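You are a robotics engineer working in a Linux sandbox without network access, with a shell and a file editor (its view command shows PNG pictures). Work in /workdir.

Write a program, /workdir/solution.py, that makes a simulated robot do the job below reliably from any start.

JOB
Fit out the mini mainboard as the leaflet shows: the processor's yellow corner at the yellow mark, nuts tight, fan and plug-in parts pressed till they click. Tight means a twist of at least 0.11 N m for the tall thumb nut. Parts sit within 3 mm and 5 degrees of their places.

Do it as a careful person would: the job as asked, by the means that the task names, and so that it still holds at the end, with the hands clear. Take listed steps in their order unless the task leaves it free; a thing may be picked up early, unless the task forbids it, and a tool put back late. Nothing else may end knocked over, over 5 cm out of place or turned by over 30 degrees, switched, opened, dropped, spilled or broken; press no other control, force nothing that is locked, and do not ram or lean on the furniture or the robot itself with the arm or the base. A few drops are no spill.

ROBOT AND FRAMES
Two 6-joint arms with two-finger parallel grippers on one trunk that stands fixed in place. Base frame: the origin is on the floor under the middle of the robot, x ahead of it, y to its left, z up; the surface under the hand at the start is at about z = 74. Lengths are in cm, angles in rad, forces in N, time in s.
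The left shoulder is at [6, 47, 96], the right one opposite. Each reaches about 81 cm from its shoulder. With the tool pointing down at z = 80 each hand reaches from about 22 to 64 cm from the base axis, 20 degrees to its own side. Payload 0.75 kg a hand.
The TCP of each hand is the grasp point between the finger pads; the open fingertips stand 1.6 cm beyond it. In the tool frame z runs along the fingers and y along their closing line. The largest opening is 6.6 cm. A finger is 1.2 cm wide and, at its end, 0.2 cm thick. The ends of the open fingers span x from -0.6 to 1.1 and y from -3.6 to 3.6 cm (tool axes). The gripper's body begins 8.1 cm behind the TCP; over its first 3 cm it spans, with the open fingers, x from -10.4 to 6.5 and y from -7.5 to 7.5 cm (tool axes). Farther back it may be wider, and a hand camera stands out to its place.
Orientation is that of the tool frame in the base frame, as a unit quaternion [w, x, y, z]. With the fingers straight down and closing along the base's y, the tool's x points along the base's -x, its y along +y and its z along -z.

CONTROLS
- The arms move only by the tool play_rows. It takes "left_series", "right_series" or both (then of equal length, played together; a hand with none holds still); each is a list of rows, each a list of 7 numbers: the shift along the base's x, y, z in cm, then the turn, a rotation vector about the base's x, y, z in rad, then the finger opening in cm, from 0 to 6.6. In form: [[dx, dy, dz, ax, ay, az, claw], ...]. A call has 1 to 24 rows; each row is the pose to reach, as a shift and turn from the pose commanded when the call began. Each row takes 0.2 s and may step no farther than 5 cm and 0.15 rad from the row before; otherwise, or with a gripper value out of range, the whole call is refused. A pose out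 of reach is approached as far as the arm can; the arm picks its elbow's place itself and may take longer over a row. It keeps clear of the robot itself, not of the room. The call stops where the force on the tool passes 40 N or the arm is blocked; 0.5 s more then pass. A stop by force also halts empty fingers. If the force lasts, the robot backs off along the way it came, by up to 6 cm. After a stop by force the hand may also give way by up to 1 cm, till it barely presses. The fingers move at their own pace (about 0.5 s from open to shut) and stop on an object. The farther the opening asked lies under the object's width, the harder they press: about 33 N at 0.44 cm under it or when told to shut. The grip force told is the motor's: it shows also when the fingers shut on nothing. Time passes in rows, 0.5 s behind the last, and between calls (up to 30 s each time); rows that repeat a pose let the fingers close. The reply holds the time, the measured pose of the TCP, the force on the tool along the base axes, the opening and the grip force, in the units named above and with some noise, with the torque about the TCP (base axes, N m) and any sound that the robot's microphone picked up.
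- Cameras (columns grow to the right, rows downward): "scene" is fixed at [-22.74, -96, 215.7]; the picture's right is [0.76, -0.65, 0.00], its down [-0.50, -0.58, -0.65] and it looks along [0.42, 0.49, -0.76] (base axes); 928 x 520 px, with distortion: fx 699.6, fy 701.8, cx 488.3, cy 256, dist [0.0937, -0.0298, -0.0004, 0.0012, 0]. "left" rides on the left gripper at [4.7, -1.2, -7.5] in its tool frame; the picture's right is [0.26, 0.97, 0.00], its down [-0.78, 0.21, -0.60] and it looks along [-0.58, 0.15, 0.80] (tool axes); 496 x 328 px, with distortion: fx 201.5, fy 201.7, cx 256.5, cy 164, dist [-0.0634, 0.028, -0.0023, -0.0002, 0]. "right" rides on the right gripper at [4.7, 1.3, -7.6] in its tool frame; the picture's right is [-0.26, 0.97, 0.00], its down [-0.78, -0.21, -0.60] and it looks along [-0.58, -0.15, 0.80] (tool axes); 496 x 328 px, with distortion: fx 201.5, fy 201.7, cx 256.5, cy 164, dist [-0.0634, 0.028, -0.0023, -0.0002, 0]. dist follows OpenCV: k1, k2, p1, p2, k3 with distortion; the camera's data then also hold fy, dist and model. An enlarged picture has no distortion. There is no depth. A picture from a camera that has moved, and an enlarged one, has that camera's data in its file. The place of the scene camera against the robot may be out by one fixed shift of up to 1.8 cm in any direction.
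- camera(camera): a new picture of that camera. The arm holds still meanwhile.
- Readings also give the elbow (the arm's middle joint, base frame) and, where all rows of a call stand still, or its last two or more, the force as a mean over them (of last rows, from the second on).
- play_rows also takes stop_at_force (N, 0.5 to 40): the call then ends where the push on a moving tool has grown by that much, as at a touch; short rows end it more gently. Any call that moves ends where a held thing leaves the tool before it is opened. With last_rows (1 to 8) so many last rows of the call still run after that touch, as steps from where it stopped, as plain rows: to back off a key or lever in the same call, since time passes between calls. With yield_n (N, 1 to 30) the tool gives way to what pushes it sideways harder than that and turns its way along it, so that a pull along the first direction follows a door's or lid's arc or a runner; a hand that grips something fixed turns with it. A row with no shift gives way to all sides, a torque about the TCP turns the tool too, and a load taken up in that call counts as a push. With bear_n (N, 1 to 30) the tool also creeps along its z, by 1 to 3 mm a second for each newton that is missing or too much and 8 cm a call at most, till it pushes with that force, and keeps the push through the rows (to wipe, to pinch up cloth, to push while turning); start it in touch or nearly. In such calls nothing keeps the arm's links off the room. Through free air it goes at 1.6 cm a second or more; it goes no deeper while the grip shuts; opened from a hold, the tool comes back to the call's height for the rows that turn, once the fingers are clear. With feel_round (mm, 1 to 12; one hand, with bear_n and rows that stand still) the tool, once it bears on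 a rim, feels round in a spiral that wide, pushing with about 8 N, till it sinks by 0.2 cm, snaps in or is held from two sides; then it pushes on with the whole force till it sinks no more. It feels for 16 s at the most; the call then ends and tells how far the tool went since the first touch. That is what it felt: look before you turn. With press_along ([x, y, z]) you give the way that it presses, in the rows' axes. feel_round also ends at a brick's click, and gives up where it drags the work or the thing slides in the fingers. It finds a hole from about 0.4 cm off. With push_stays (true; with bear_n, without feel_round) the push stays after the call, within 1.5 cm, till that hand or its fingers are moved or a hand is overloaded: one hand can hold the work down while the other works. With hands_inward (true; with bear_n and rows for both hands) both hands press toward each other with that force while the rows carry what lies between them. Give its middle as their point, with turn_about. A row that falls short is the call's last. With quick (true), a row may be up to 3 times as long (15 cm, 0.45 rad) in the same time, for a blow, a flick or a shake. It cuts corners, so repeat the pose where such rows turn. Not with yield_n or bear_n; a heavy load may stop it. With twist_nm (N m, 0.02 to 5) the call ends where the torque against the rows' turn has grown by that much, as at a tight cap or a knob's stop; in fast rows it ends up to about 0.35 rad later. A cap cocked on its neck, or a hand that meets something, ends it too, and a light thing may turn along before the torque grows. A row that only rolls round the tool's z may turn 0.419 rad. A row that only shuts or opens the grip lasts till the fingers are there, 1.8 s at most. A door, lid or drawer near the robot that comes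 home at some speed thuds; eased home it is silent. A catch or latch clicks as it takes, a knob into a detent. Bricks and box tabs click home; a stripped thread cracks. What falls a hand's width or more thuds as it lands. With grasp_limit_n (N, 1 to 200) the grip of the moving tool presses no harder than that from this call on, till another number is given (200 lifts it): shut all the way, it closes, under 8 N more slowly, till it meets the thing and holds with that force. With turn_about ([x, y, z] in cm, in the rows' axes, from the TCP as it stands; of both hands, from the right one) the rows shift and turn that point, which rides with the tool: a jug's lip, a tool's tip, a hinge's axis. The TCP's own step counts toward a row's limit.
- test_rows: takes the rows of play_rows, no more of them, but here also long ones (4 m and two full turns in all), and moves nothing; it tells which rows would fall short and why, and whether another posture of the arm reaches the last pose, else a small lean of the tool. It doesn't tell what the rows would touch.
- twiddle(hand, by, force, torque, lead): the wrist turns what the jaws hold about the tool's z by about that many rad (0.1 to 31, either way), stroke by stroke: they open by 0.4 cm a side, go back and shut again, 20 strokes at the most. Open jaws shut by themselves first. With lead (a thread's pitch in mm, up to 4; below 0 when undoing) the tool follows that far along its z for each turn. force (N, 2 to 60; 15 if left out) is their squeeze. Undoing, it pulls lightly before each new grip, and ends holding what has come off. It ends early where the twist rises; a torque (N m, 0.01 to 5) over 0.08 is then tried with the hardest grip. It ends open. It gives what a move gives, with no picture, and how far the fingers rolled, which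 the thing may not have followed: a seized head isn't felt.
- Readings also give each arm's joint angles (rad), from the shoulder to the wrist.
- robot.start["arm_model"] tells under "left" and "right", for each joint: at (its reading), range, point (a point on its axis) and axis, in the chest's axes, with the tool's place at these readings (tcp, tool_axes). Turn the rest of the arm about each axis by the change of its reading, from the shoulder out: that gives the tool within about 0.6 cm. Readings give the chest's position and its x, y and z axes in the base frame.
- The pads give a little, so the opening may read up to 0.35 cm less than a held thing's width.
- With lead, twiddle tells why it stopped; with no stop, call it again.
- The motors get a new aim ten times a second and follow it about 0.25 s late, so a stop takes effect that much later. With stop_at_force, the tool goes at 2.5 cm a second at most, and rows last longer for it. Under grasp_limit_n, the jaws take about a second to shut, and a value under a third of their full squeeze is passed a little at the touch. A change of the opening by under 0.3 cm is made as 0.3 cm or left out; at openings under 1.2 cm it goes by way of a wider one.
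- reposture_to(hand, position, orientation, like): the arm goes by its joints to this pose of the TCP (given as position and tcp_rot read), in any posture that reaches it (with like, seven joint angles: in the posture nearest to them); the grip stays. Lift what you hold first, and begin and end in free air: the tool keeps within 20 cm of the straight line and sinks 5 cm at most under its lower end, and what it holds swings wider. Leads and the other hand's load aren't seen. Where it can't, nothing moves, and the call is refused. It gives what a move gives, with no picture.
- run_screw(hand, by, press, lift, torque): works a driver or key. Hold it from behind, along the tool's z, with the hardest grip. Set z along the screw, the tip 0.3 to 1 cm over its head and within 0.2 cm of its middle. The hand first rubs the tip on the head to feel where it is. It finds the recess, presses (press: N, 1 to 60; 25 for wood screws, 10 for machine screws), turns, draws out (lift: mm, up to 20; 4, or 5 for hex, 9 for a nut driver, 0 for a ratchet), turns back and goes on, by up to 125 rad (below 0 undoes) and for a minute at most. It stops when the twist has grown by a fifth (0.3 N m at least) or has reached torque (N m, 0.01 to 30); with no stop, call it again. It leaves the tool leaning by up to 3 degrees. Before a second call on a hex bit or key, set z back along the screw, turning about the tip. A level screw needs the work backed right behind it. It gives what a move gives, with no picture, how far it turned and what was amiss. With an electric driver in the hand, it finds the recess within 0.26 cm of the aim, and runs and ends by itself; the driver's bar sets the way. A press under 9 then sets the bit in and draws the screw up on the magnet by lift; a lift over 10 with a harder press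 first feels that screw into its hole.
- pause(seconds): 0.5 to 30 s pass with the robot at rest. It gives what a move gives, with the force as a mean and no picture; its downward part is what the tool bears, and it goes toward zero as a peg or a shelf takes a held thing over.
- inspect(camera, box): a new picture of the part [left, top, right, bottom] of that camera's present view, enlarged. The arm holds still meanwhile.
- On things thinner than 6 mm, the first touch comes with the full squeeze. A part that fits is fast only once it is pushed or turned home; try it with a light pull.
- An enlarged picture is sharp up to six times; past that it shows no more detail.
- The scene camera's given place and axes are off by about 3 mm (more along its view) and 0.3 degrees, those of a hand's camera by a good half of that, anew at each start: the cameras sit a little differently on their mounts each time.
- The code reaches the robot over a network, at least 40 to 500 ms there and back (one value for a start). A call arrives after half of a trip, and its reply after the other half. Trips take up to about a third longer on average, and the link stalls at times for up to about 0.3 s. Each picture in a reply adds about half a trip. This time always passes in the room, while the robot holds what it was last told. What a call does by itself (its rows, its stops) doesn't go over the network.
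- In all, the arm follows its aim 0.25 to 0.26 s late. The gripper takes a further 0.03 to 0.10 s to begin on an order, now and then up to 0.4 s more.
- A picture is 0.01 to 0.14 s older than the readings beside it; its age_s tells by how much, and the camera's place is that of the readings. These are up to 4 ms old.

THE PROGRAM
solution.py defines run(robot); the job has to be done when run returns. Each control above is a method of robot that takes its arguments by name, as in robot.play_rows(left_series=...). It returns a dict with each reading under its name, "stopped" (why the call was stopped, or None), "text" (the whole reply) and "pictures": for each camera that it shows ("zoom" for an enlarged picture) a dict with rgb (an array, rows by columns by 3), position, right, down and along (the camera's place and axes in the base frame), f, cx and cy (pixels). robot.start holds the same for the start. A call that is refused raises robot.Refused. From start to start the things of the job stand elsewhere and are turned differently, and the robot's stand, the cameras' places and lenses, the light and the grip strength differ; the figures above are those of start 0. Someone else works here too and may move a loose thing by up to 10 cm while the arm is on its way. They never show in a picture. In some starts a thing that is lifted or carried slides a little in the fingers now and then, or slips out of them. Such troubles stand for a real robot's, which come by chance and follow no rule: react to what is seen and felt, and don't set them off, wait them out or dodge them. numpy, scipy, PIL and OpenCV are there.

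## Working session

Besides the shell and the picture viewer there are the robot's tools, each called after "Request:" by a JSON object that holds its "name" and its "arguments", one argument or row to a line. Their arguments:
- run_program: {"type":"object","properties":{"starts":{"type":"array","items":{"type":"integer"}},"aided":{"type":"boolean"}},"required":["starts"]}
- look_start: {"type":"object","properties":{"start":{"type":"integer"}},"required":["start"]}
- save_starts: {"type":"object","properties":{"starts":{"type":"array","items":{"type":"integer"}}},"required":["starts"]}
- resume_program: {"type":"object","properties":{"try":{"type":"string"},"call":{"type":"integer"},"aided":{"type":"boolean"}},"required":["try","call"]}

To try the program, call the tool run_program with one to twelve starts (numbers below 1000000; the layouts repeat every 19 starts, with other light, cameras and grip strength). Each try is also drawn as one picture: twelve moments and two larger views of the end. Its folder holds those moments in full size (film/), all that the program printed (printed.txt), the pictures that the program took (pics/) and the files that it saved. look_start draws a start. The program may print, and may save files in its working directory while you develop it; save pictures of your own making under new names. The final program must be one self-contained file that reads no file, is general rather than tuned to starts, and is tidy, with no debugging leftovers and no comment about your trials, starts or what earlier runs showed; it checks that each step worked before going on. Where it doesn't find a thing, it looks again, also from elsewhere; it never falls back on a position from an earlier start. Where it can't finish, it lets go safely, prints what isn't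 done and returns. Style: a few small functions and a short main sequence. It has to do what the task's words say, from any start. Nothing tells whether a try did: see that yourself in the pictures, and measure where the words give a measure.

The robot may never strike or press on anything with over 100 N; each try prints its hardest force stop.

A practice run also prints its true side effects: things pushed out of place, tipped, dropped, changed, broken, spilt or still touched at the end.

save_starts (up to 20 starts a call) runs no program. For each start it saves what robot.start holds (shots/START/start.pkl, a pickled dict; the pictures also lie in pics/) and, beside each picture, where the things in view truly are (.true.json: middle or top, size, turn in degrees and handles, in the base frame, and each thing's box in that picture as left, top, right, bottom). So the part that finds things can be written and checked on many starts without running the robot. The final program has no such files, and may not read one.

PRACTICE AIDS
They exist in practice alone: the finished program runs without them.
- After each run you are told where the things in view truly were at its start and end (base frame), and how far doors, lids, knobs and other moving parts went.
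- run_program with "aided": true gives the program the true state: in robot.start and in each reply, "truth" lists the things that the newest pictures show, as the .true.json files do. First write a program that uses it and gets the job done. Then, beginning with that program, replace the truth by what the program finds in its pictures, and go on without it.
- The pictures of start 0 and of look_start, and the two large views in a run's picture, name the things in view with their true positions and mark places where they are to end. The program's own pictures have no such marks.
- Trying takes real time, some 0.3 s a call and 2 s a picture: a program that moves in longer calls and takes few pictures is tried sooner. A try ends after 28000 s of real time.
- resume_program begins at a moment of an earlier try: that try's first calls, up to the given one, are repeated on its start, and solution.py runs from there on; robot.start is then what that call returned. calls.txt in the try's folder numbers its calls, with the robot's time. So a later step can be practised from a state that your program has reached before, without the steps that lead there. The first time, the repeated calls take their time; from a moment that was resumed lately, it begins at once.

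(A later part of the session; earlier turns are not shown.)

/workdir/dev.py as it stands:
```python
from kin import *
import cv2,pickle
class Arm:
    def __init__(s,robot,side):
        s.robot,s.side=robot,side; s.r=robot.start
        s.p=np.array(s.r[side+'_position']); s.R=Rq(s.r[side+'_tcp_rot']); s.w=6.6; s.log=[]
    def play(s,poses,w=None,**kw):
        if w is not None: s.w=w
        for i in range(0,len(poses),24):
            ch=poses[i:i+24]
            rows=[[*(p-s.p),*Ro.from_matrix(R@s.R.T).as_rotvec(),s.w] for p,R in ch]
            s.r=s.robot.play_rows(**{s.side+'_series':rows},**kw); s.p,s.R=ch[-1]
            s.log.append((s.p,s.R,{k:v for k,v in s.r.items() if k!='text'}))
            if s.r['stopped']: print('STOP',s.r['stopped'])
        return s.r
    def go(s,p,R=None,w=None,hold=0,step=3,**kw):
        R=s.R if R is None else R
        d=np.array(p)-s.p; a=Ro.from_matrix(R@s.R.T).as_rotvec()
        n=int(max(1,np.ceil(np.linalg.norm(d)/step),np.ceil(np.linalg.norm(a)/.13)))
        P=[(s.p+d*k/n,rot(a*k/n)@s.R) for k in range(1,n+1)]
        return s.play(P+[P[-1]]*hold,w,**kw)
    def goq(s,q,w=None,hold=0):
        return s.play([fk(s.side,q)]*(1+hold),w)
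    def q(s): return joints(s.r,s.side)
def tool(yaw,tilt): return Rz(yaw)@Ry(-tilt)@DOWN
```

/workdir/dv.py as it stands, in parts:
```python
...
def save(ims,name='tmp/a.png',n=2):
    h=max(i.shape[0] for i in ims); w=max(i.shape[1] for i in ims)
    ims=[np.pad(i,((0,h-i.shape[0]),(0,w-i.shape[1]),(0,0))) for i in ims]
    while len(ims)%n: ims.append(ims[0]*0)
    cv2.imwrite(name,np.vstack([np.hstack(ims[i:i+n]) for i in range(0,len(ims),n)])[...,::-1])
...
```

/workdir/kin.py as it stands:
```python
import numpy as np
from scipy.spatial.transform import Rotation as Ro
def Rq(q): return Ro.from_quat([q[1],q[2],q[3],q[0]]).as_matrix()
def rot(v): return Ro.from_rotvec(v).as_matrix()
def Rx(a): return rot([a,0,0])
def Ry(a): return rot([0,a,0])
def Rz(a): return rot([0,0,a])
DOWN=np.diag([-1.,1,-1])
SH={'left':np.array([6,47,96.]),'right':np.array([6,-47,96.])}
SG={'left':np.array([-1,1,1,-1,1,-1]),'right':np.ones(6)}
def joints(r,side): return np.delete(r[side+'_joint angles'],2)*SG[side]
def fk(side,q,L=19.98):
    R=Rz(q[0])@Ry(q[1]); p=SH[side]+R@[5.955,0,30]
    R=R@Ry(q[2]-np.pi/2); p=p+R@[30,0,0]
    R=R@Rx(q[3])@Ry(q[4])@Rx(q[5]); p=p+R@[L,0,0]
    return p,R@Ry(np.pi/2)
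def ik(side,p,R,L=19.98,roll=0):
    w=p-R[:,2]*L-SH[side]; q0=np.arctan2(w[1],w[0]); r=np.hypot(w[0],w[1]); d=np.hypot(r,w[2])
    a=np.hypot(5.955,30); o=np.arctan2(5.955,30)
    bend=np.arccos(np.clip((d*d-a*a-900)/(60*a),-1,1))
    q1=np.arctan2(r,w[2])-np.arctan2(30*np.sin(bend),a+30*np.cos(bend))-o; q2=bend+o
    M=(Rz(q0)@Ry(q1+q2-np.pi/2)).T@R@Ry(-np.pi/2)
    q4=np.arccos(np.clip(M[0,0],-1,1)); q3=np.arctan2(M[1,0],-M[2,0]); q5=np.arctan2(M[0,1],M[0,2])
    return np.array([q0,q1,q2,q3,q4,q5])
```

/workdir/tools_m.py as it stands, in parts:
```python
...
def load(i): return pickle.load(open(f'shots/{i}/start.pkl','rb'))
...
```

```bash
cd /workdir && cat solution.py && ls runs runs/004_start3 runs/010_start5 runs/010_start5/pics | head -100 && cat mk2.py && cat tmp/all.txt | head -60
```

```text
import sys; sys.path.insert(0,'/workdir')
from dev import *
def proj(p,X):
    d=np.array(X)-p['position']; x=d@p['right']/(d@p['along']); y=d@p['down']/(d@p['along']); r=x*x+y*y; k=1+p['dist'][0]*r+p['dist'][1]*r*r
    return np.array([p['cx']+p['f']*x*k,p['cy']+p['f']*y*k])
def run(robot):
    T=robot.start['truth']; A={s:Arm(robot,s) for s in ('left','right')}; out=[]
    for side,sg in (('left',1),('right',-1)): A[side].go([30,sg*45,100],DOWN)
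    seen=set()
    for t in T:
        if t['name'] in seen or 'mainb' in t['name']: continue
        seen.add(t['name']); c=np.array(t['centre']); a=A['left' if c[1]>0 else 'right']
        az=np.arctan2(*(c-SH[a.side])[1::-1])
        for yaw,tilt in ((az-1.3,-.2),(az,.45),(az+1.3,0.1)):
            R=tool(yaw,tilt); p=c-R@[-.8,0,6+max(t['size'])*.25]
            a.go(np.r_[a.p[:2],92]); a.go(np.r_[p[:2],92],R); a.go(p)
            pic=robot.camera(camera=a.side)['pictures'][a.side]; u=proj(pic,c); h=min(150,25+12*max(t['size']))
            b=np.r_[u-[h,h*.66],u+[h,h*.66]].clip(0,[496,328,496,328])
            z=robot.inspect(camera=a.side,box=[int(x) for x in b])['pictures']['zoom']
            out.append((t,z,a.side,{k:v for k,v in a.r.items() if k!='text'},pic))
    a=A['left']; a.go(np.r_[a.p[:2],95]); a.go([45,3,95],tool(0,.3)); robot.camera(camera='left')
    for b in ([200,30,300,96],[270,50,370,116],[200,90,300,156],[150,20,250,86]): robot.inspect(camera='left',box=b)
    pickle.dump(out,open('data.pkl','wb'))
runs:
002_start1
003_start3
004_start3
005_start3
006_start15
006_start18
006_start8
007_start16
007_start9
008_start3
009_start3
010_start5

runs/004_start3:
board.png
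calls.txt
film
film.png
l12.png
l34.png
l56.png
l78.png
leaf.png
lfin.png
parts.png
parts2.png
pics
printed.txt
solution.py

runs/010_start5:
calls.txt
data.pkl
film
film.png
pics
printed.txt
solution.py

runs/010_start5/pics:
000_left.json
000_left.png
000_right.json
000_right.png
000_scene.json
000_scene.png
008_left.json
008_left.png
009_zoom.json
009_zoom.png
014_left.json
014_left.png
015_zoom.json
015_zoom.png
020_left.json
020_left.png
021_zoom.json
021_zoom.png
026_left.json
026_left.png
027_zoom.json
027_zoom.png
032_left.json
032_left.png
033_zoom.json
033_zoom.png
038_left.json
038_left.png
039_zoom.json
039_zoom.png
044_left.json
044_left.png
045_zoom.json
045_zoom.png
050_left.json
050_left.png
051_zoom.json
051_zoom.png
056_left.json
056_left.png
057_zoom.json
057_zoom.png
062_right.json
062_right.png
063_zoom.json
063_zoom.png
068_right.json
068_right.png
069_zoom.json
069_zoom.png
074_right.json
074_right.png
075_zoom.json
075_zoom.png
080_right.json
080_right.png
081_zoom.json
081_zoom.png
086_right.json
from mf import *
import kin
from scipy.optimize import least_squares
res=pickle.load(open('tmp/kin.pkl','rb'))
def grav(q):
    a2=q[1]+.196; a3=q[1]+q[2]-np.pi/2; p,R=kin.fk('left',q); h=np.array([np.cos(q[0]),np.sin(q[0]),0]); zt=R[:,2]@h
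    t5=zt*.1; t3=np.cos(a3)*.6+t5; t2=np.sin(a2)*.8+t3
    return np.array([0,t2,t3,0,t5,0])
def model(x,side,q):
    p,R=kin.fk(side,q+x[:6]+grav(q)*np.r_[0,x[6],x[7],0,x[8],0]); return pose(x[9:12],x[12:15])@pose(p-[45,0,75],R)@pose(x[15:18],x[18:21])
for name,sd in (('offs',[.05]*6+[1e-6]*3+[.05,.05,1e-4,1e-6,1e-6,.005]+[.05]*3+[.002]*3),('+grav',[.05]*6+[.02]*3+[.05,.05,1e-4,1e-6,1e-6,.005]+[.05]*3+[.002]*3),('+tool',[.05]*6+[.02]*3+[.05,.05,1e-4,1e-6,1e-6,.005]+[.5]*3+[.02]*3),('+base',[.05]*6+[.02]*3+[.5,.5,.5,.02,.02,.02]+[.5]*3+[.02]*3)):
  sd=np.array(sd); print(name)
  for (st,side),D in res.items():
    Q=[kin.ik(side,d[1][:3,3],d[1][:3,:3]) for d in D]
    def E(x): return np.array([np.r_[(M:=pose([45,0,75])@model(x,side,q))[:3,3]-d[2][:3,3],offset(M,d[2])[3:]] for q,d in zip(Q,D)])
    r=least_squares(lambda u:np.r_[(E(u*sd)/[.05,.05,.05,.003,.003,.003]).ravel(),u],np.zeros(21)); x=r.x*sd; e=E(x)
    print(st,side[0],'rms',e[:,:3].std(0).round(2),np.degrees(e[:,3:].std(0)).round(2),'off',np.degrees(x[:9]).round(1),x[9:12].round(2),np.degrees(x[12:15]).round(1),x[15:18].round(2),np.degrees(x[18:]).round(1))
np.set_printoptions(suppress=True,linewidth=200)
for st in (9,16):
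  Tr,out,log=pickle.load(open(f'runs/007_start{st}/data.pkl','rb'))
  for side in log:
    L=log[side]; qc=np.array([kin.ik(side,p,R) for p,R,r in L]); qm=np.array([kin.joints(r,side) for p,R,r in L]); e=((qc-qm+np.pi)%(2*np.pi)-np.pi)[1:]*1000; d=np.diff(qc,axis=0)
    print(st,side,' | '.join(f'{np.median(e[d[:,j]>.05,j]):.0f}±{e[d[:,j]>.05,j].std():.0f} {np.median(e[d[:,j]<-.05,j]):.0f}±{e[d[:,j]<-.05,j].std():.0f}' for j in range(6)))
0 [-22.74 -96.   215.7 ] 699.6 (520, 928, 3) 201.5 (328, 496, 3) [27.14, 10.02, 106.91] [37.18, -18.99, 101.61] [0.01, -0.01, 95.98] [6.0, 47.0, 0.0]
1 [ -1.61  22.36 210.66] 699.6 (520, 928, 3) 201.5 (328, 496, 3) [37.98, 17.31, 98.56] [33.48, -11.08, 99.89] [0.02, -0.0, 95.99] [6.0, 47.0, 0.0]
2 [ 19.14 -77.59 113.78] 699.6 (520, 928, 3) 201.5 (328, 496, 3) [37.22, 18.89, 98.49] [34.33, -7.67, 100.68] [0.0, -0.02, 95.98] [6.0, 47.0, 0.0]
3 [  5.36  76.76 120.3 ] 699.6 (520, 928, 3) 201.5 (328, 496, 3) [34.25, 8.47, 97.49] [40.82, -28.85, 98.01] [-0.01, -0.01, 95.99] [6.0, 47.0, 0.0]
4 [  8.1   16.72 174.55] 653.9 (520, 928, 3) 201.5 (328, 496, 3) [39.42, 13.47, 97.04] [37.44, -18.3, 100.39] [0.0, -0.01, 96.0] [6.0, 47.0, 0.0]
5 [-34.82 -97.62 199.52] 699.6 (520, 928, 3) 201.5 (328, 496, 3) [34.32, 8.09, 99.91] [39.19, -21.15, 100.18] [-0.03, -0.01, 96.01] [6.0, 47.0, 0.0]
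6 [-17.26 -43.06 154.33] 699.6 (520, 928, 3) 201.5 (328, 496, 3) [31.25, 16.61, 104.39] [39.43, -13.22, 95.07] [-0.01, -0.0, 96.01] [6.0, 47.0, 0.0]
7 [ -5.8   79.66 141.17] 666.8 (520, 928, 3) 201.5 (328, 496, 3) [33.66, 10.71, 101.6] [31.83, -15.35, 102.78] [-0.0, 0.01, 96.0] [6.0, 47.0, 0.0]
8 [ 17.25  23.01 180.85] 595.7 (520, 928, 3) 201.5 (328, 496, 3) [32.85, 13.19, 100.66] [40.61, -21.98, 97.23] [0.01, -0.0, 96.0] [6.0, 47.0, 0.0]
9 [  1.98  84.71 114.82] 695.4 (520, 928, 3) 201.5 (328, 496, 3) [33.2, 12.13, 102.23] [27.32, -9.37, 107.39] [-0.01, 0.01, 96.01] [6.0, 47.0, 0.0]
10 [ -59.78 -113.11  183.23] 699.6 (520, 928, 3) 201.5 (328, 496, 3) [35.21, -0.34, 97.77] [41.61, -42.9, 104.65] [-0.0, -0.02, 96.0] [6.0, 47.0, 0.0]
11 [ -41.66 -127.93  176.07] 699.6 (520, 928, 3) 201.5 (328, 496, 3) [34.08, 9.33, 103.42] [34.13, -24.14, 106.41] [-0.01, 0.0, 95.99] [6.0, 47.0, 0.0]
12 [ -5.6  -80.19 181.93] 699.6 (520, 928, 3) 201.5 (328, 496, 3) [28.93, 0.77, 104.94] [36.83, -36.43, 97.45] [0.0, -0.01, 95.99] [6.0, 47.0, 0.0]
13 [ 10.23  72.27 133.13] 563.4 (520, 928, 3) 201.5 (328, 496, 3) [32.01, 15.04, 105.97] [36.83, -19.58, 99.51] [-0.01, -0.01, 95.99] [6.0, 47.0, 0.0]
14 [ 13.    81.   136.08] 604.1 (520, 928, 3) 201.5 (328, 496, 3) [31.65, 15.92, 102.57] [42.46, -23.54, 97.5] [-0.0, -0.0, 96.01] [6.0, 47.0, 0.0]
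15 [  6.23  80.09 114.74] 697.5 (520, 928, 3) 201.5 (328, 496, 3) [34.19, 8.78, 97.06] [31.05, -16.9, 105.44] [-0.0, -0.0, 96.02] [6.0, 47.0, 0.0]
16 [ 16.86  74.14 105.89] 699.6 (520, 928, 3) 201.5 (328, 496, 3) [34.19, 8.62, 97.53] [35.96, -33.05, 98.0] [-0.0, -0.01, 96.01] [6.0, 47.0, 0.0]
17 [ -5.74   8.88 211.58] 699.6 (520, 928, 3) 201.5 (328, 496, 3) [35.0, 22.8, 106.84] [33.37, -11.33, 98.78] [-0.01, 0.01, 95.99] [6.0, 47.0, 0.0]
18 [  7.14   1.49 174.95] 629.0 (520, 928, 3) 201.5 (328, 496, 3) [33.17, 12.36, 103.21] [43.9, -23.46, 97.3] [0.0, -0.0, 96.0] [6.0, 47.0, 0.0]
0
    green mainboard [45.4, -2.4, 76.0] [18.6, 18.6, 4.0] -87.0 0 [74.0, 78.0] 
    processor [36.8, 12.5, 75.7] [3.8, 3.8, 0.6] -75.0 0 [75.4, 76.0] 
    low cooler [48.9, 21.4, 75.5] [8.9, 8.8, 3.0] 1.0 0 [74.0, 77.0] 
    orange spacer [52.4, 13.3, 74.6] [1.2, 1.2, 1.2] 4.0 0 [74.0, 75.2] 
    orange spacer [44.5, 14.1, 74.6] [1.2, 1.2, 1.2] 160.0 0 [74.0, 75.2] 
    orange spacer [50.1, 31.3, 74.6] [1.2, 1.2, 1.2] -96.0 0 [74.0, 75.2] 
    orange spacer [52.1, 34.7, 74.6] [1.2, 1.2, 1.2] -126.0 0 [74.0, 75.2] 
    tall thumb nut [58.9, -12.7, 75.0] [2.0, 2.0, 3.3] -123.0 90 [73.7, 76.3] 
    tall thumb nut [50.6, -18.7, 75.0] [2.0, 2.0, 3.3] -22.0 90 [74.0, 76.0] 
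    tall thumb nut [54.3, -30.1, 75.3] [2.0, 2.0, 3.3] -173.0 100 [74.0, 76.5] 
    tall thumb nut [70.3, -39.2, 75.0] [2.0, 2.0, 3.3] 154.0 90 [74.0, 76.0] 
    red memory module [40.1, -20.2, 76.2] [0.7, 13.3, 3.3] -93.0 0 [74.6, 77.9] 
    red memory module [39.9, -24.4, 76.2] [0.7, 13.3, 3.3] -93.0 0 [74.6, 77.9] 
    small fan [36.4, 24.2, 74.6] [5.0, 5.0, 1.2] -43.0 0 [74.0, 75.2] 
    blue drive [39.4, -34.9, 74.6] [8.0, 2.2, 1.2] -149.0 0 [74.0, 75.2] 
    gold heat sink [50.4, -34.9, 74.8] [2.6, 2.6, 1.7] -109.0 0 [74.0, 75.7] 
1
    green mainboard [42.7, 7.2, 76.0] [18.6, 18.6, 4.0] 1.0 0 [74.0, 78.0] 
    processor [42.9, 22.3, 75.7] [3.8, 3.8, 0.6] -107.0 0 [75.4, 76.0] 
    low cooler [48.1, 32.6, 75.5] [8.9, 8.8, 3.0] 84.0 0 [74.0, 77.0] 
    orange spacer [30.2, 26.0, 74.6] [1.2, 1.2, 1.2] 93.0 0 [74.0, 75.2] 
    orange spacer [60.4, 39.0, 74.6] [1.2, 1.2, 1.2] -14.0 0 [74.0, 75.2] 
    orange spacer [30.1, 33.5, 74.6] [1.2, 1.2, 1.2] -79.0 0 [74.0, 75.2] 
    orange spacer [29.4, 21.7, 74.6] [1.2, 1.2, 1.2] 93.0 0 [74.0, 75.2] 
    tall thumb nut [46.4, -8.4, 75.0] [2.0, 2.0, 3.3] 53.0 90 [74.0, 76.0] 
    tall thumb nut [50.0, -16.5, 75.8] [2.0, 2.0, 3.3] -71.0 90 [74.8, 76.8] 
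    tall thumb nut [57.6, -20.1, 75.0] [2.0, 2.0, 3.3] 8.0 90 [74.0, 76.0] 
    tall thumb nut [62.9, -26.3, 75.0] [2.0, 2.0, 3.3] 103.0 90 [74.0, 76.0] 
    red memory module [35.7, -5.9, 76.2] [0.7, 13.3, 3.3] -101.0 0 [74.6, 77.9] 
    red memory module [34.9, -10.0, 76.2] [0.7, 13.3, 3.3] -101.0 0 [74.6, 77.9] 
    small fan [36.1, 32.1, 74.6] [5.0, 5.0, 1.2] -101.0 0 [74.0, 75.2] 
    blue drive [42.3, -20.2, 74.6] [8.0, 2.2, 1.2] -128.0 0 [74.0, 75.2] 
    gold heat sink [32.9, -21.8, 74.8] [2.6, 2.6, 1.7] -123.0 0 [74.0, 75.7] 
2
    green mainboard [52.6, 6.0, 76.0] [18.6, 18.6, 4.0] -93.0 0 [74.0, 78.0] 
    processor [43.0, 26.4, 75.7] [3.8, 3.8, 0.6] -65.0 0 [75.4, 76.0] 
    low cooler [53.2, 22.2, 75.5] [8.9, 8.8, 3.0] -86.0 0 [74.0, 77.0] 
    orange spacer [44.6, 32.3, 74.6] [1.2, 1.2, 1.2] 66.0 0 [74.0, 75.2] 
    orange spacer [66.5, 36.1, 74.6] [1.2, 1.2, 1.2] 152.0 0 [74.0, 75.2] 
    orange spacer [42.9, 41.9, 74.6] [1.2, 1.2, 1.2] 2.0 0 [74.0, 75.2] 
```

View /workdir/start0/pics/000_scene.png

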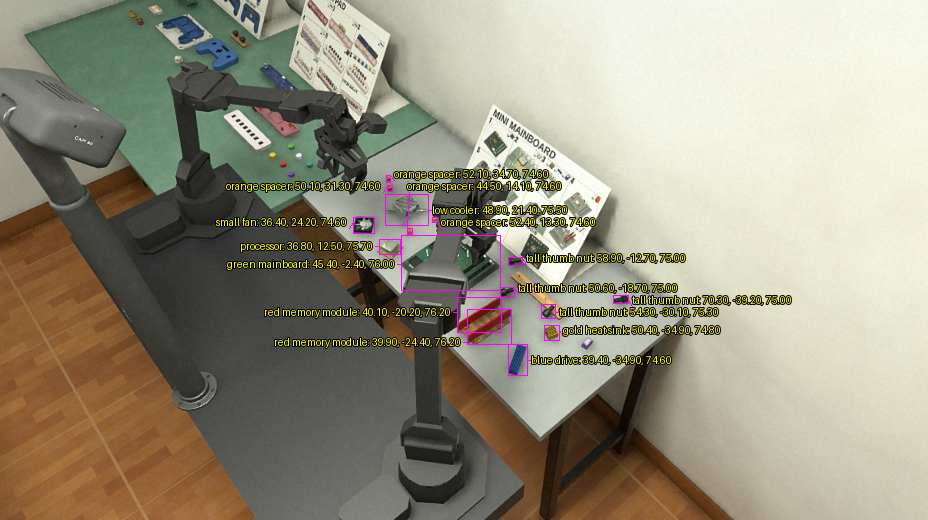

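```bash
cd /workdir && ls runs/010_start5/pics | tail -12 && python3 -c "
from dv import *
import glob
fs=sorted(glob.glob('runs/010_start5/pics/*zoom.png'))[-4:]
save([cv2.resize(cv2.imread(f)[...,::-1],None,fx=1.5,fy=1.5,interpolation=cv2.INTER_CUBIC) for f in fs])
D=pickle.load(open('runs/010_start5/data.pkl','rb'))
save([d[1]['rgb'] for d in D[:12]],'tmp/b.png',3)
save([d[1]['rgb'] for d in D[12:]],'tmp/c.png',3)
for d in D[::3]: print(d[0])
"
```

```text
162_zoom.json
162_zoom.png
166_left.json
166_left.png
167_zoom.json
167_zoom.png
168_zoom.json
168_zoom.png
169_zoom.json
169_zoom.png
170_zoom.json
170_zoom.png
{'name': 'processor', 'centre': [35.6, 12.4, 75.7], 'size': [3.8, 3.8, 0.6], 'yaw': -78.0, 'tilt': 0, 'foot_top_z': [75.4, 76.0]}
{'name': 'low cooler', 'centre': [51.6, 15.7, 75.5], 'size': [8.9, 8.8, 3.0], 'yaw': -86.0, 'tilt': 0, 'foot_top_z': [74.0, 77.0]}
{'name': 'orange spacer', 'centre': [43.4, 18.7, 74.6], 'size': [1.2, 1.2, 1.2], 'yaw': -144.0, 'tilt': 0, 'foot_top_z': [74.0, 75.2]}
{'name': 'tall thumb nut', 'centre': [56.2, -17.3, 76.4], 'size': [2.0, 2.0, 3.3], 'yaw': -90.0, 'tilt': 0, 'foot_top_z': [74.8, 78.1]}
{'name': 'red memory module', 'centre': [41.6, -19.4, 76.2], 'size': [0.7, 13.3, 3.3], 'yaw': -79.0, 'tilt': 0, 'foot_top_z': [74.6, 77.9]}
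{'name': 'small fan', 'centre': [48.2, 35.8, 74.6], 'size': [5.0, 5.0, 1.2], 'yaw': 42.0, 'tilt': 0, 'foot_top_z': [74.0, 75.2]}
{'name': 'blue drive', 'centre': [38.9, -39.3, 74.6], 'size': [8.0, 2.2, 1.2], 'yaw': -115.0, 'tilt': 0, 'foot_top_z': [74.0, 75.2]}
{'name': 'gold heat sink', 'centre': [65.3, -30.6, 74.8], 'size': [2.6, 2.6, 1.7], 'yaw': 19.0, 'tilt': 0, 'foot_top_z': [74.0, 75.7]}
{'name': 'purple radio module', 'centre': [39.2, -31.1, 74.7], 'size': [1.6, 2.8, 1.3], 'yaw': -161.0, 'tilt': 0, 'foot_top_z': [74.0, 75.3]}
```

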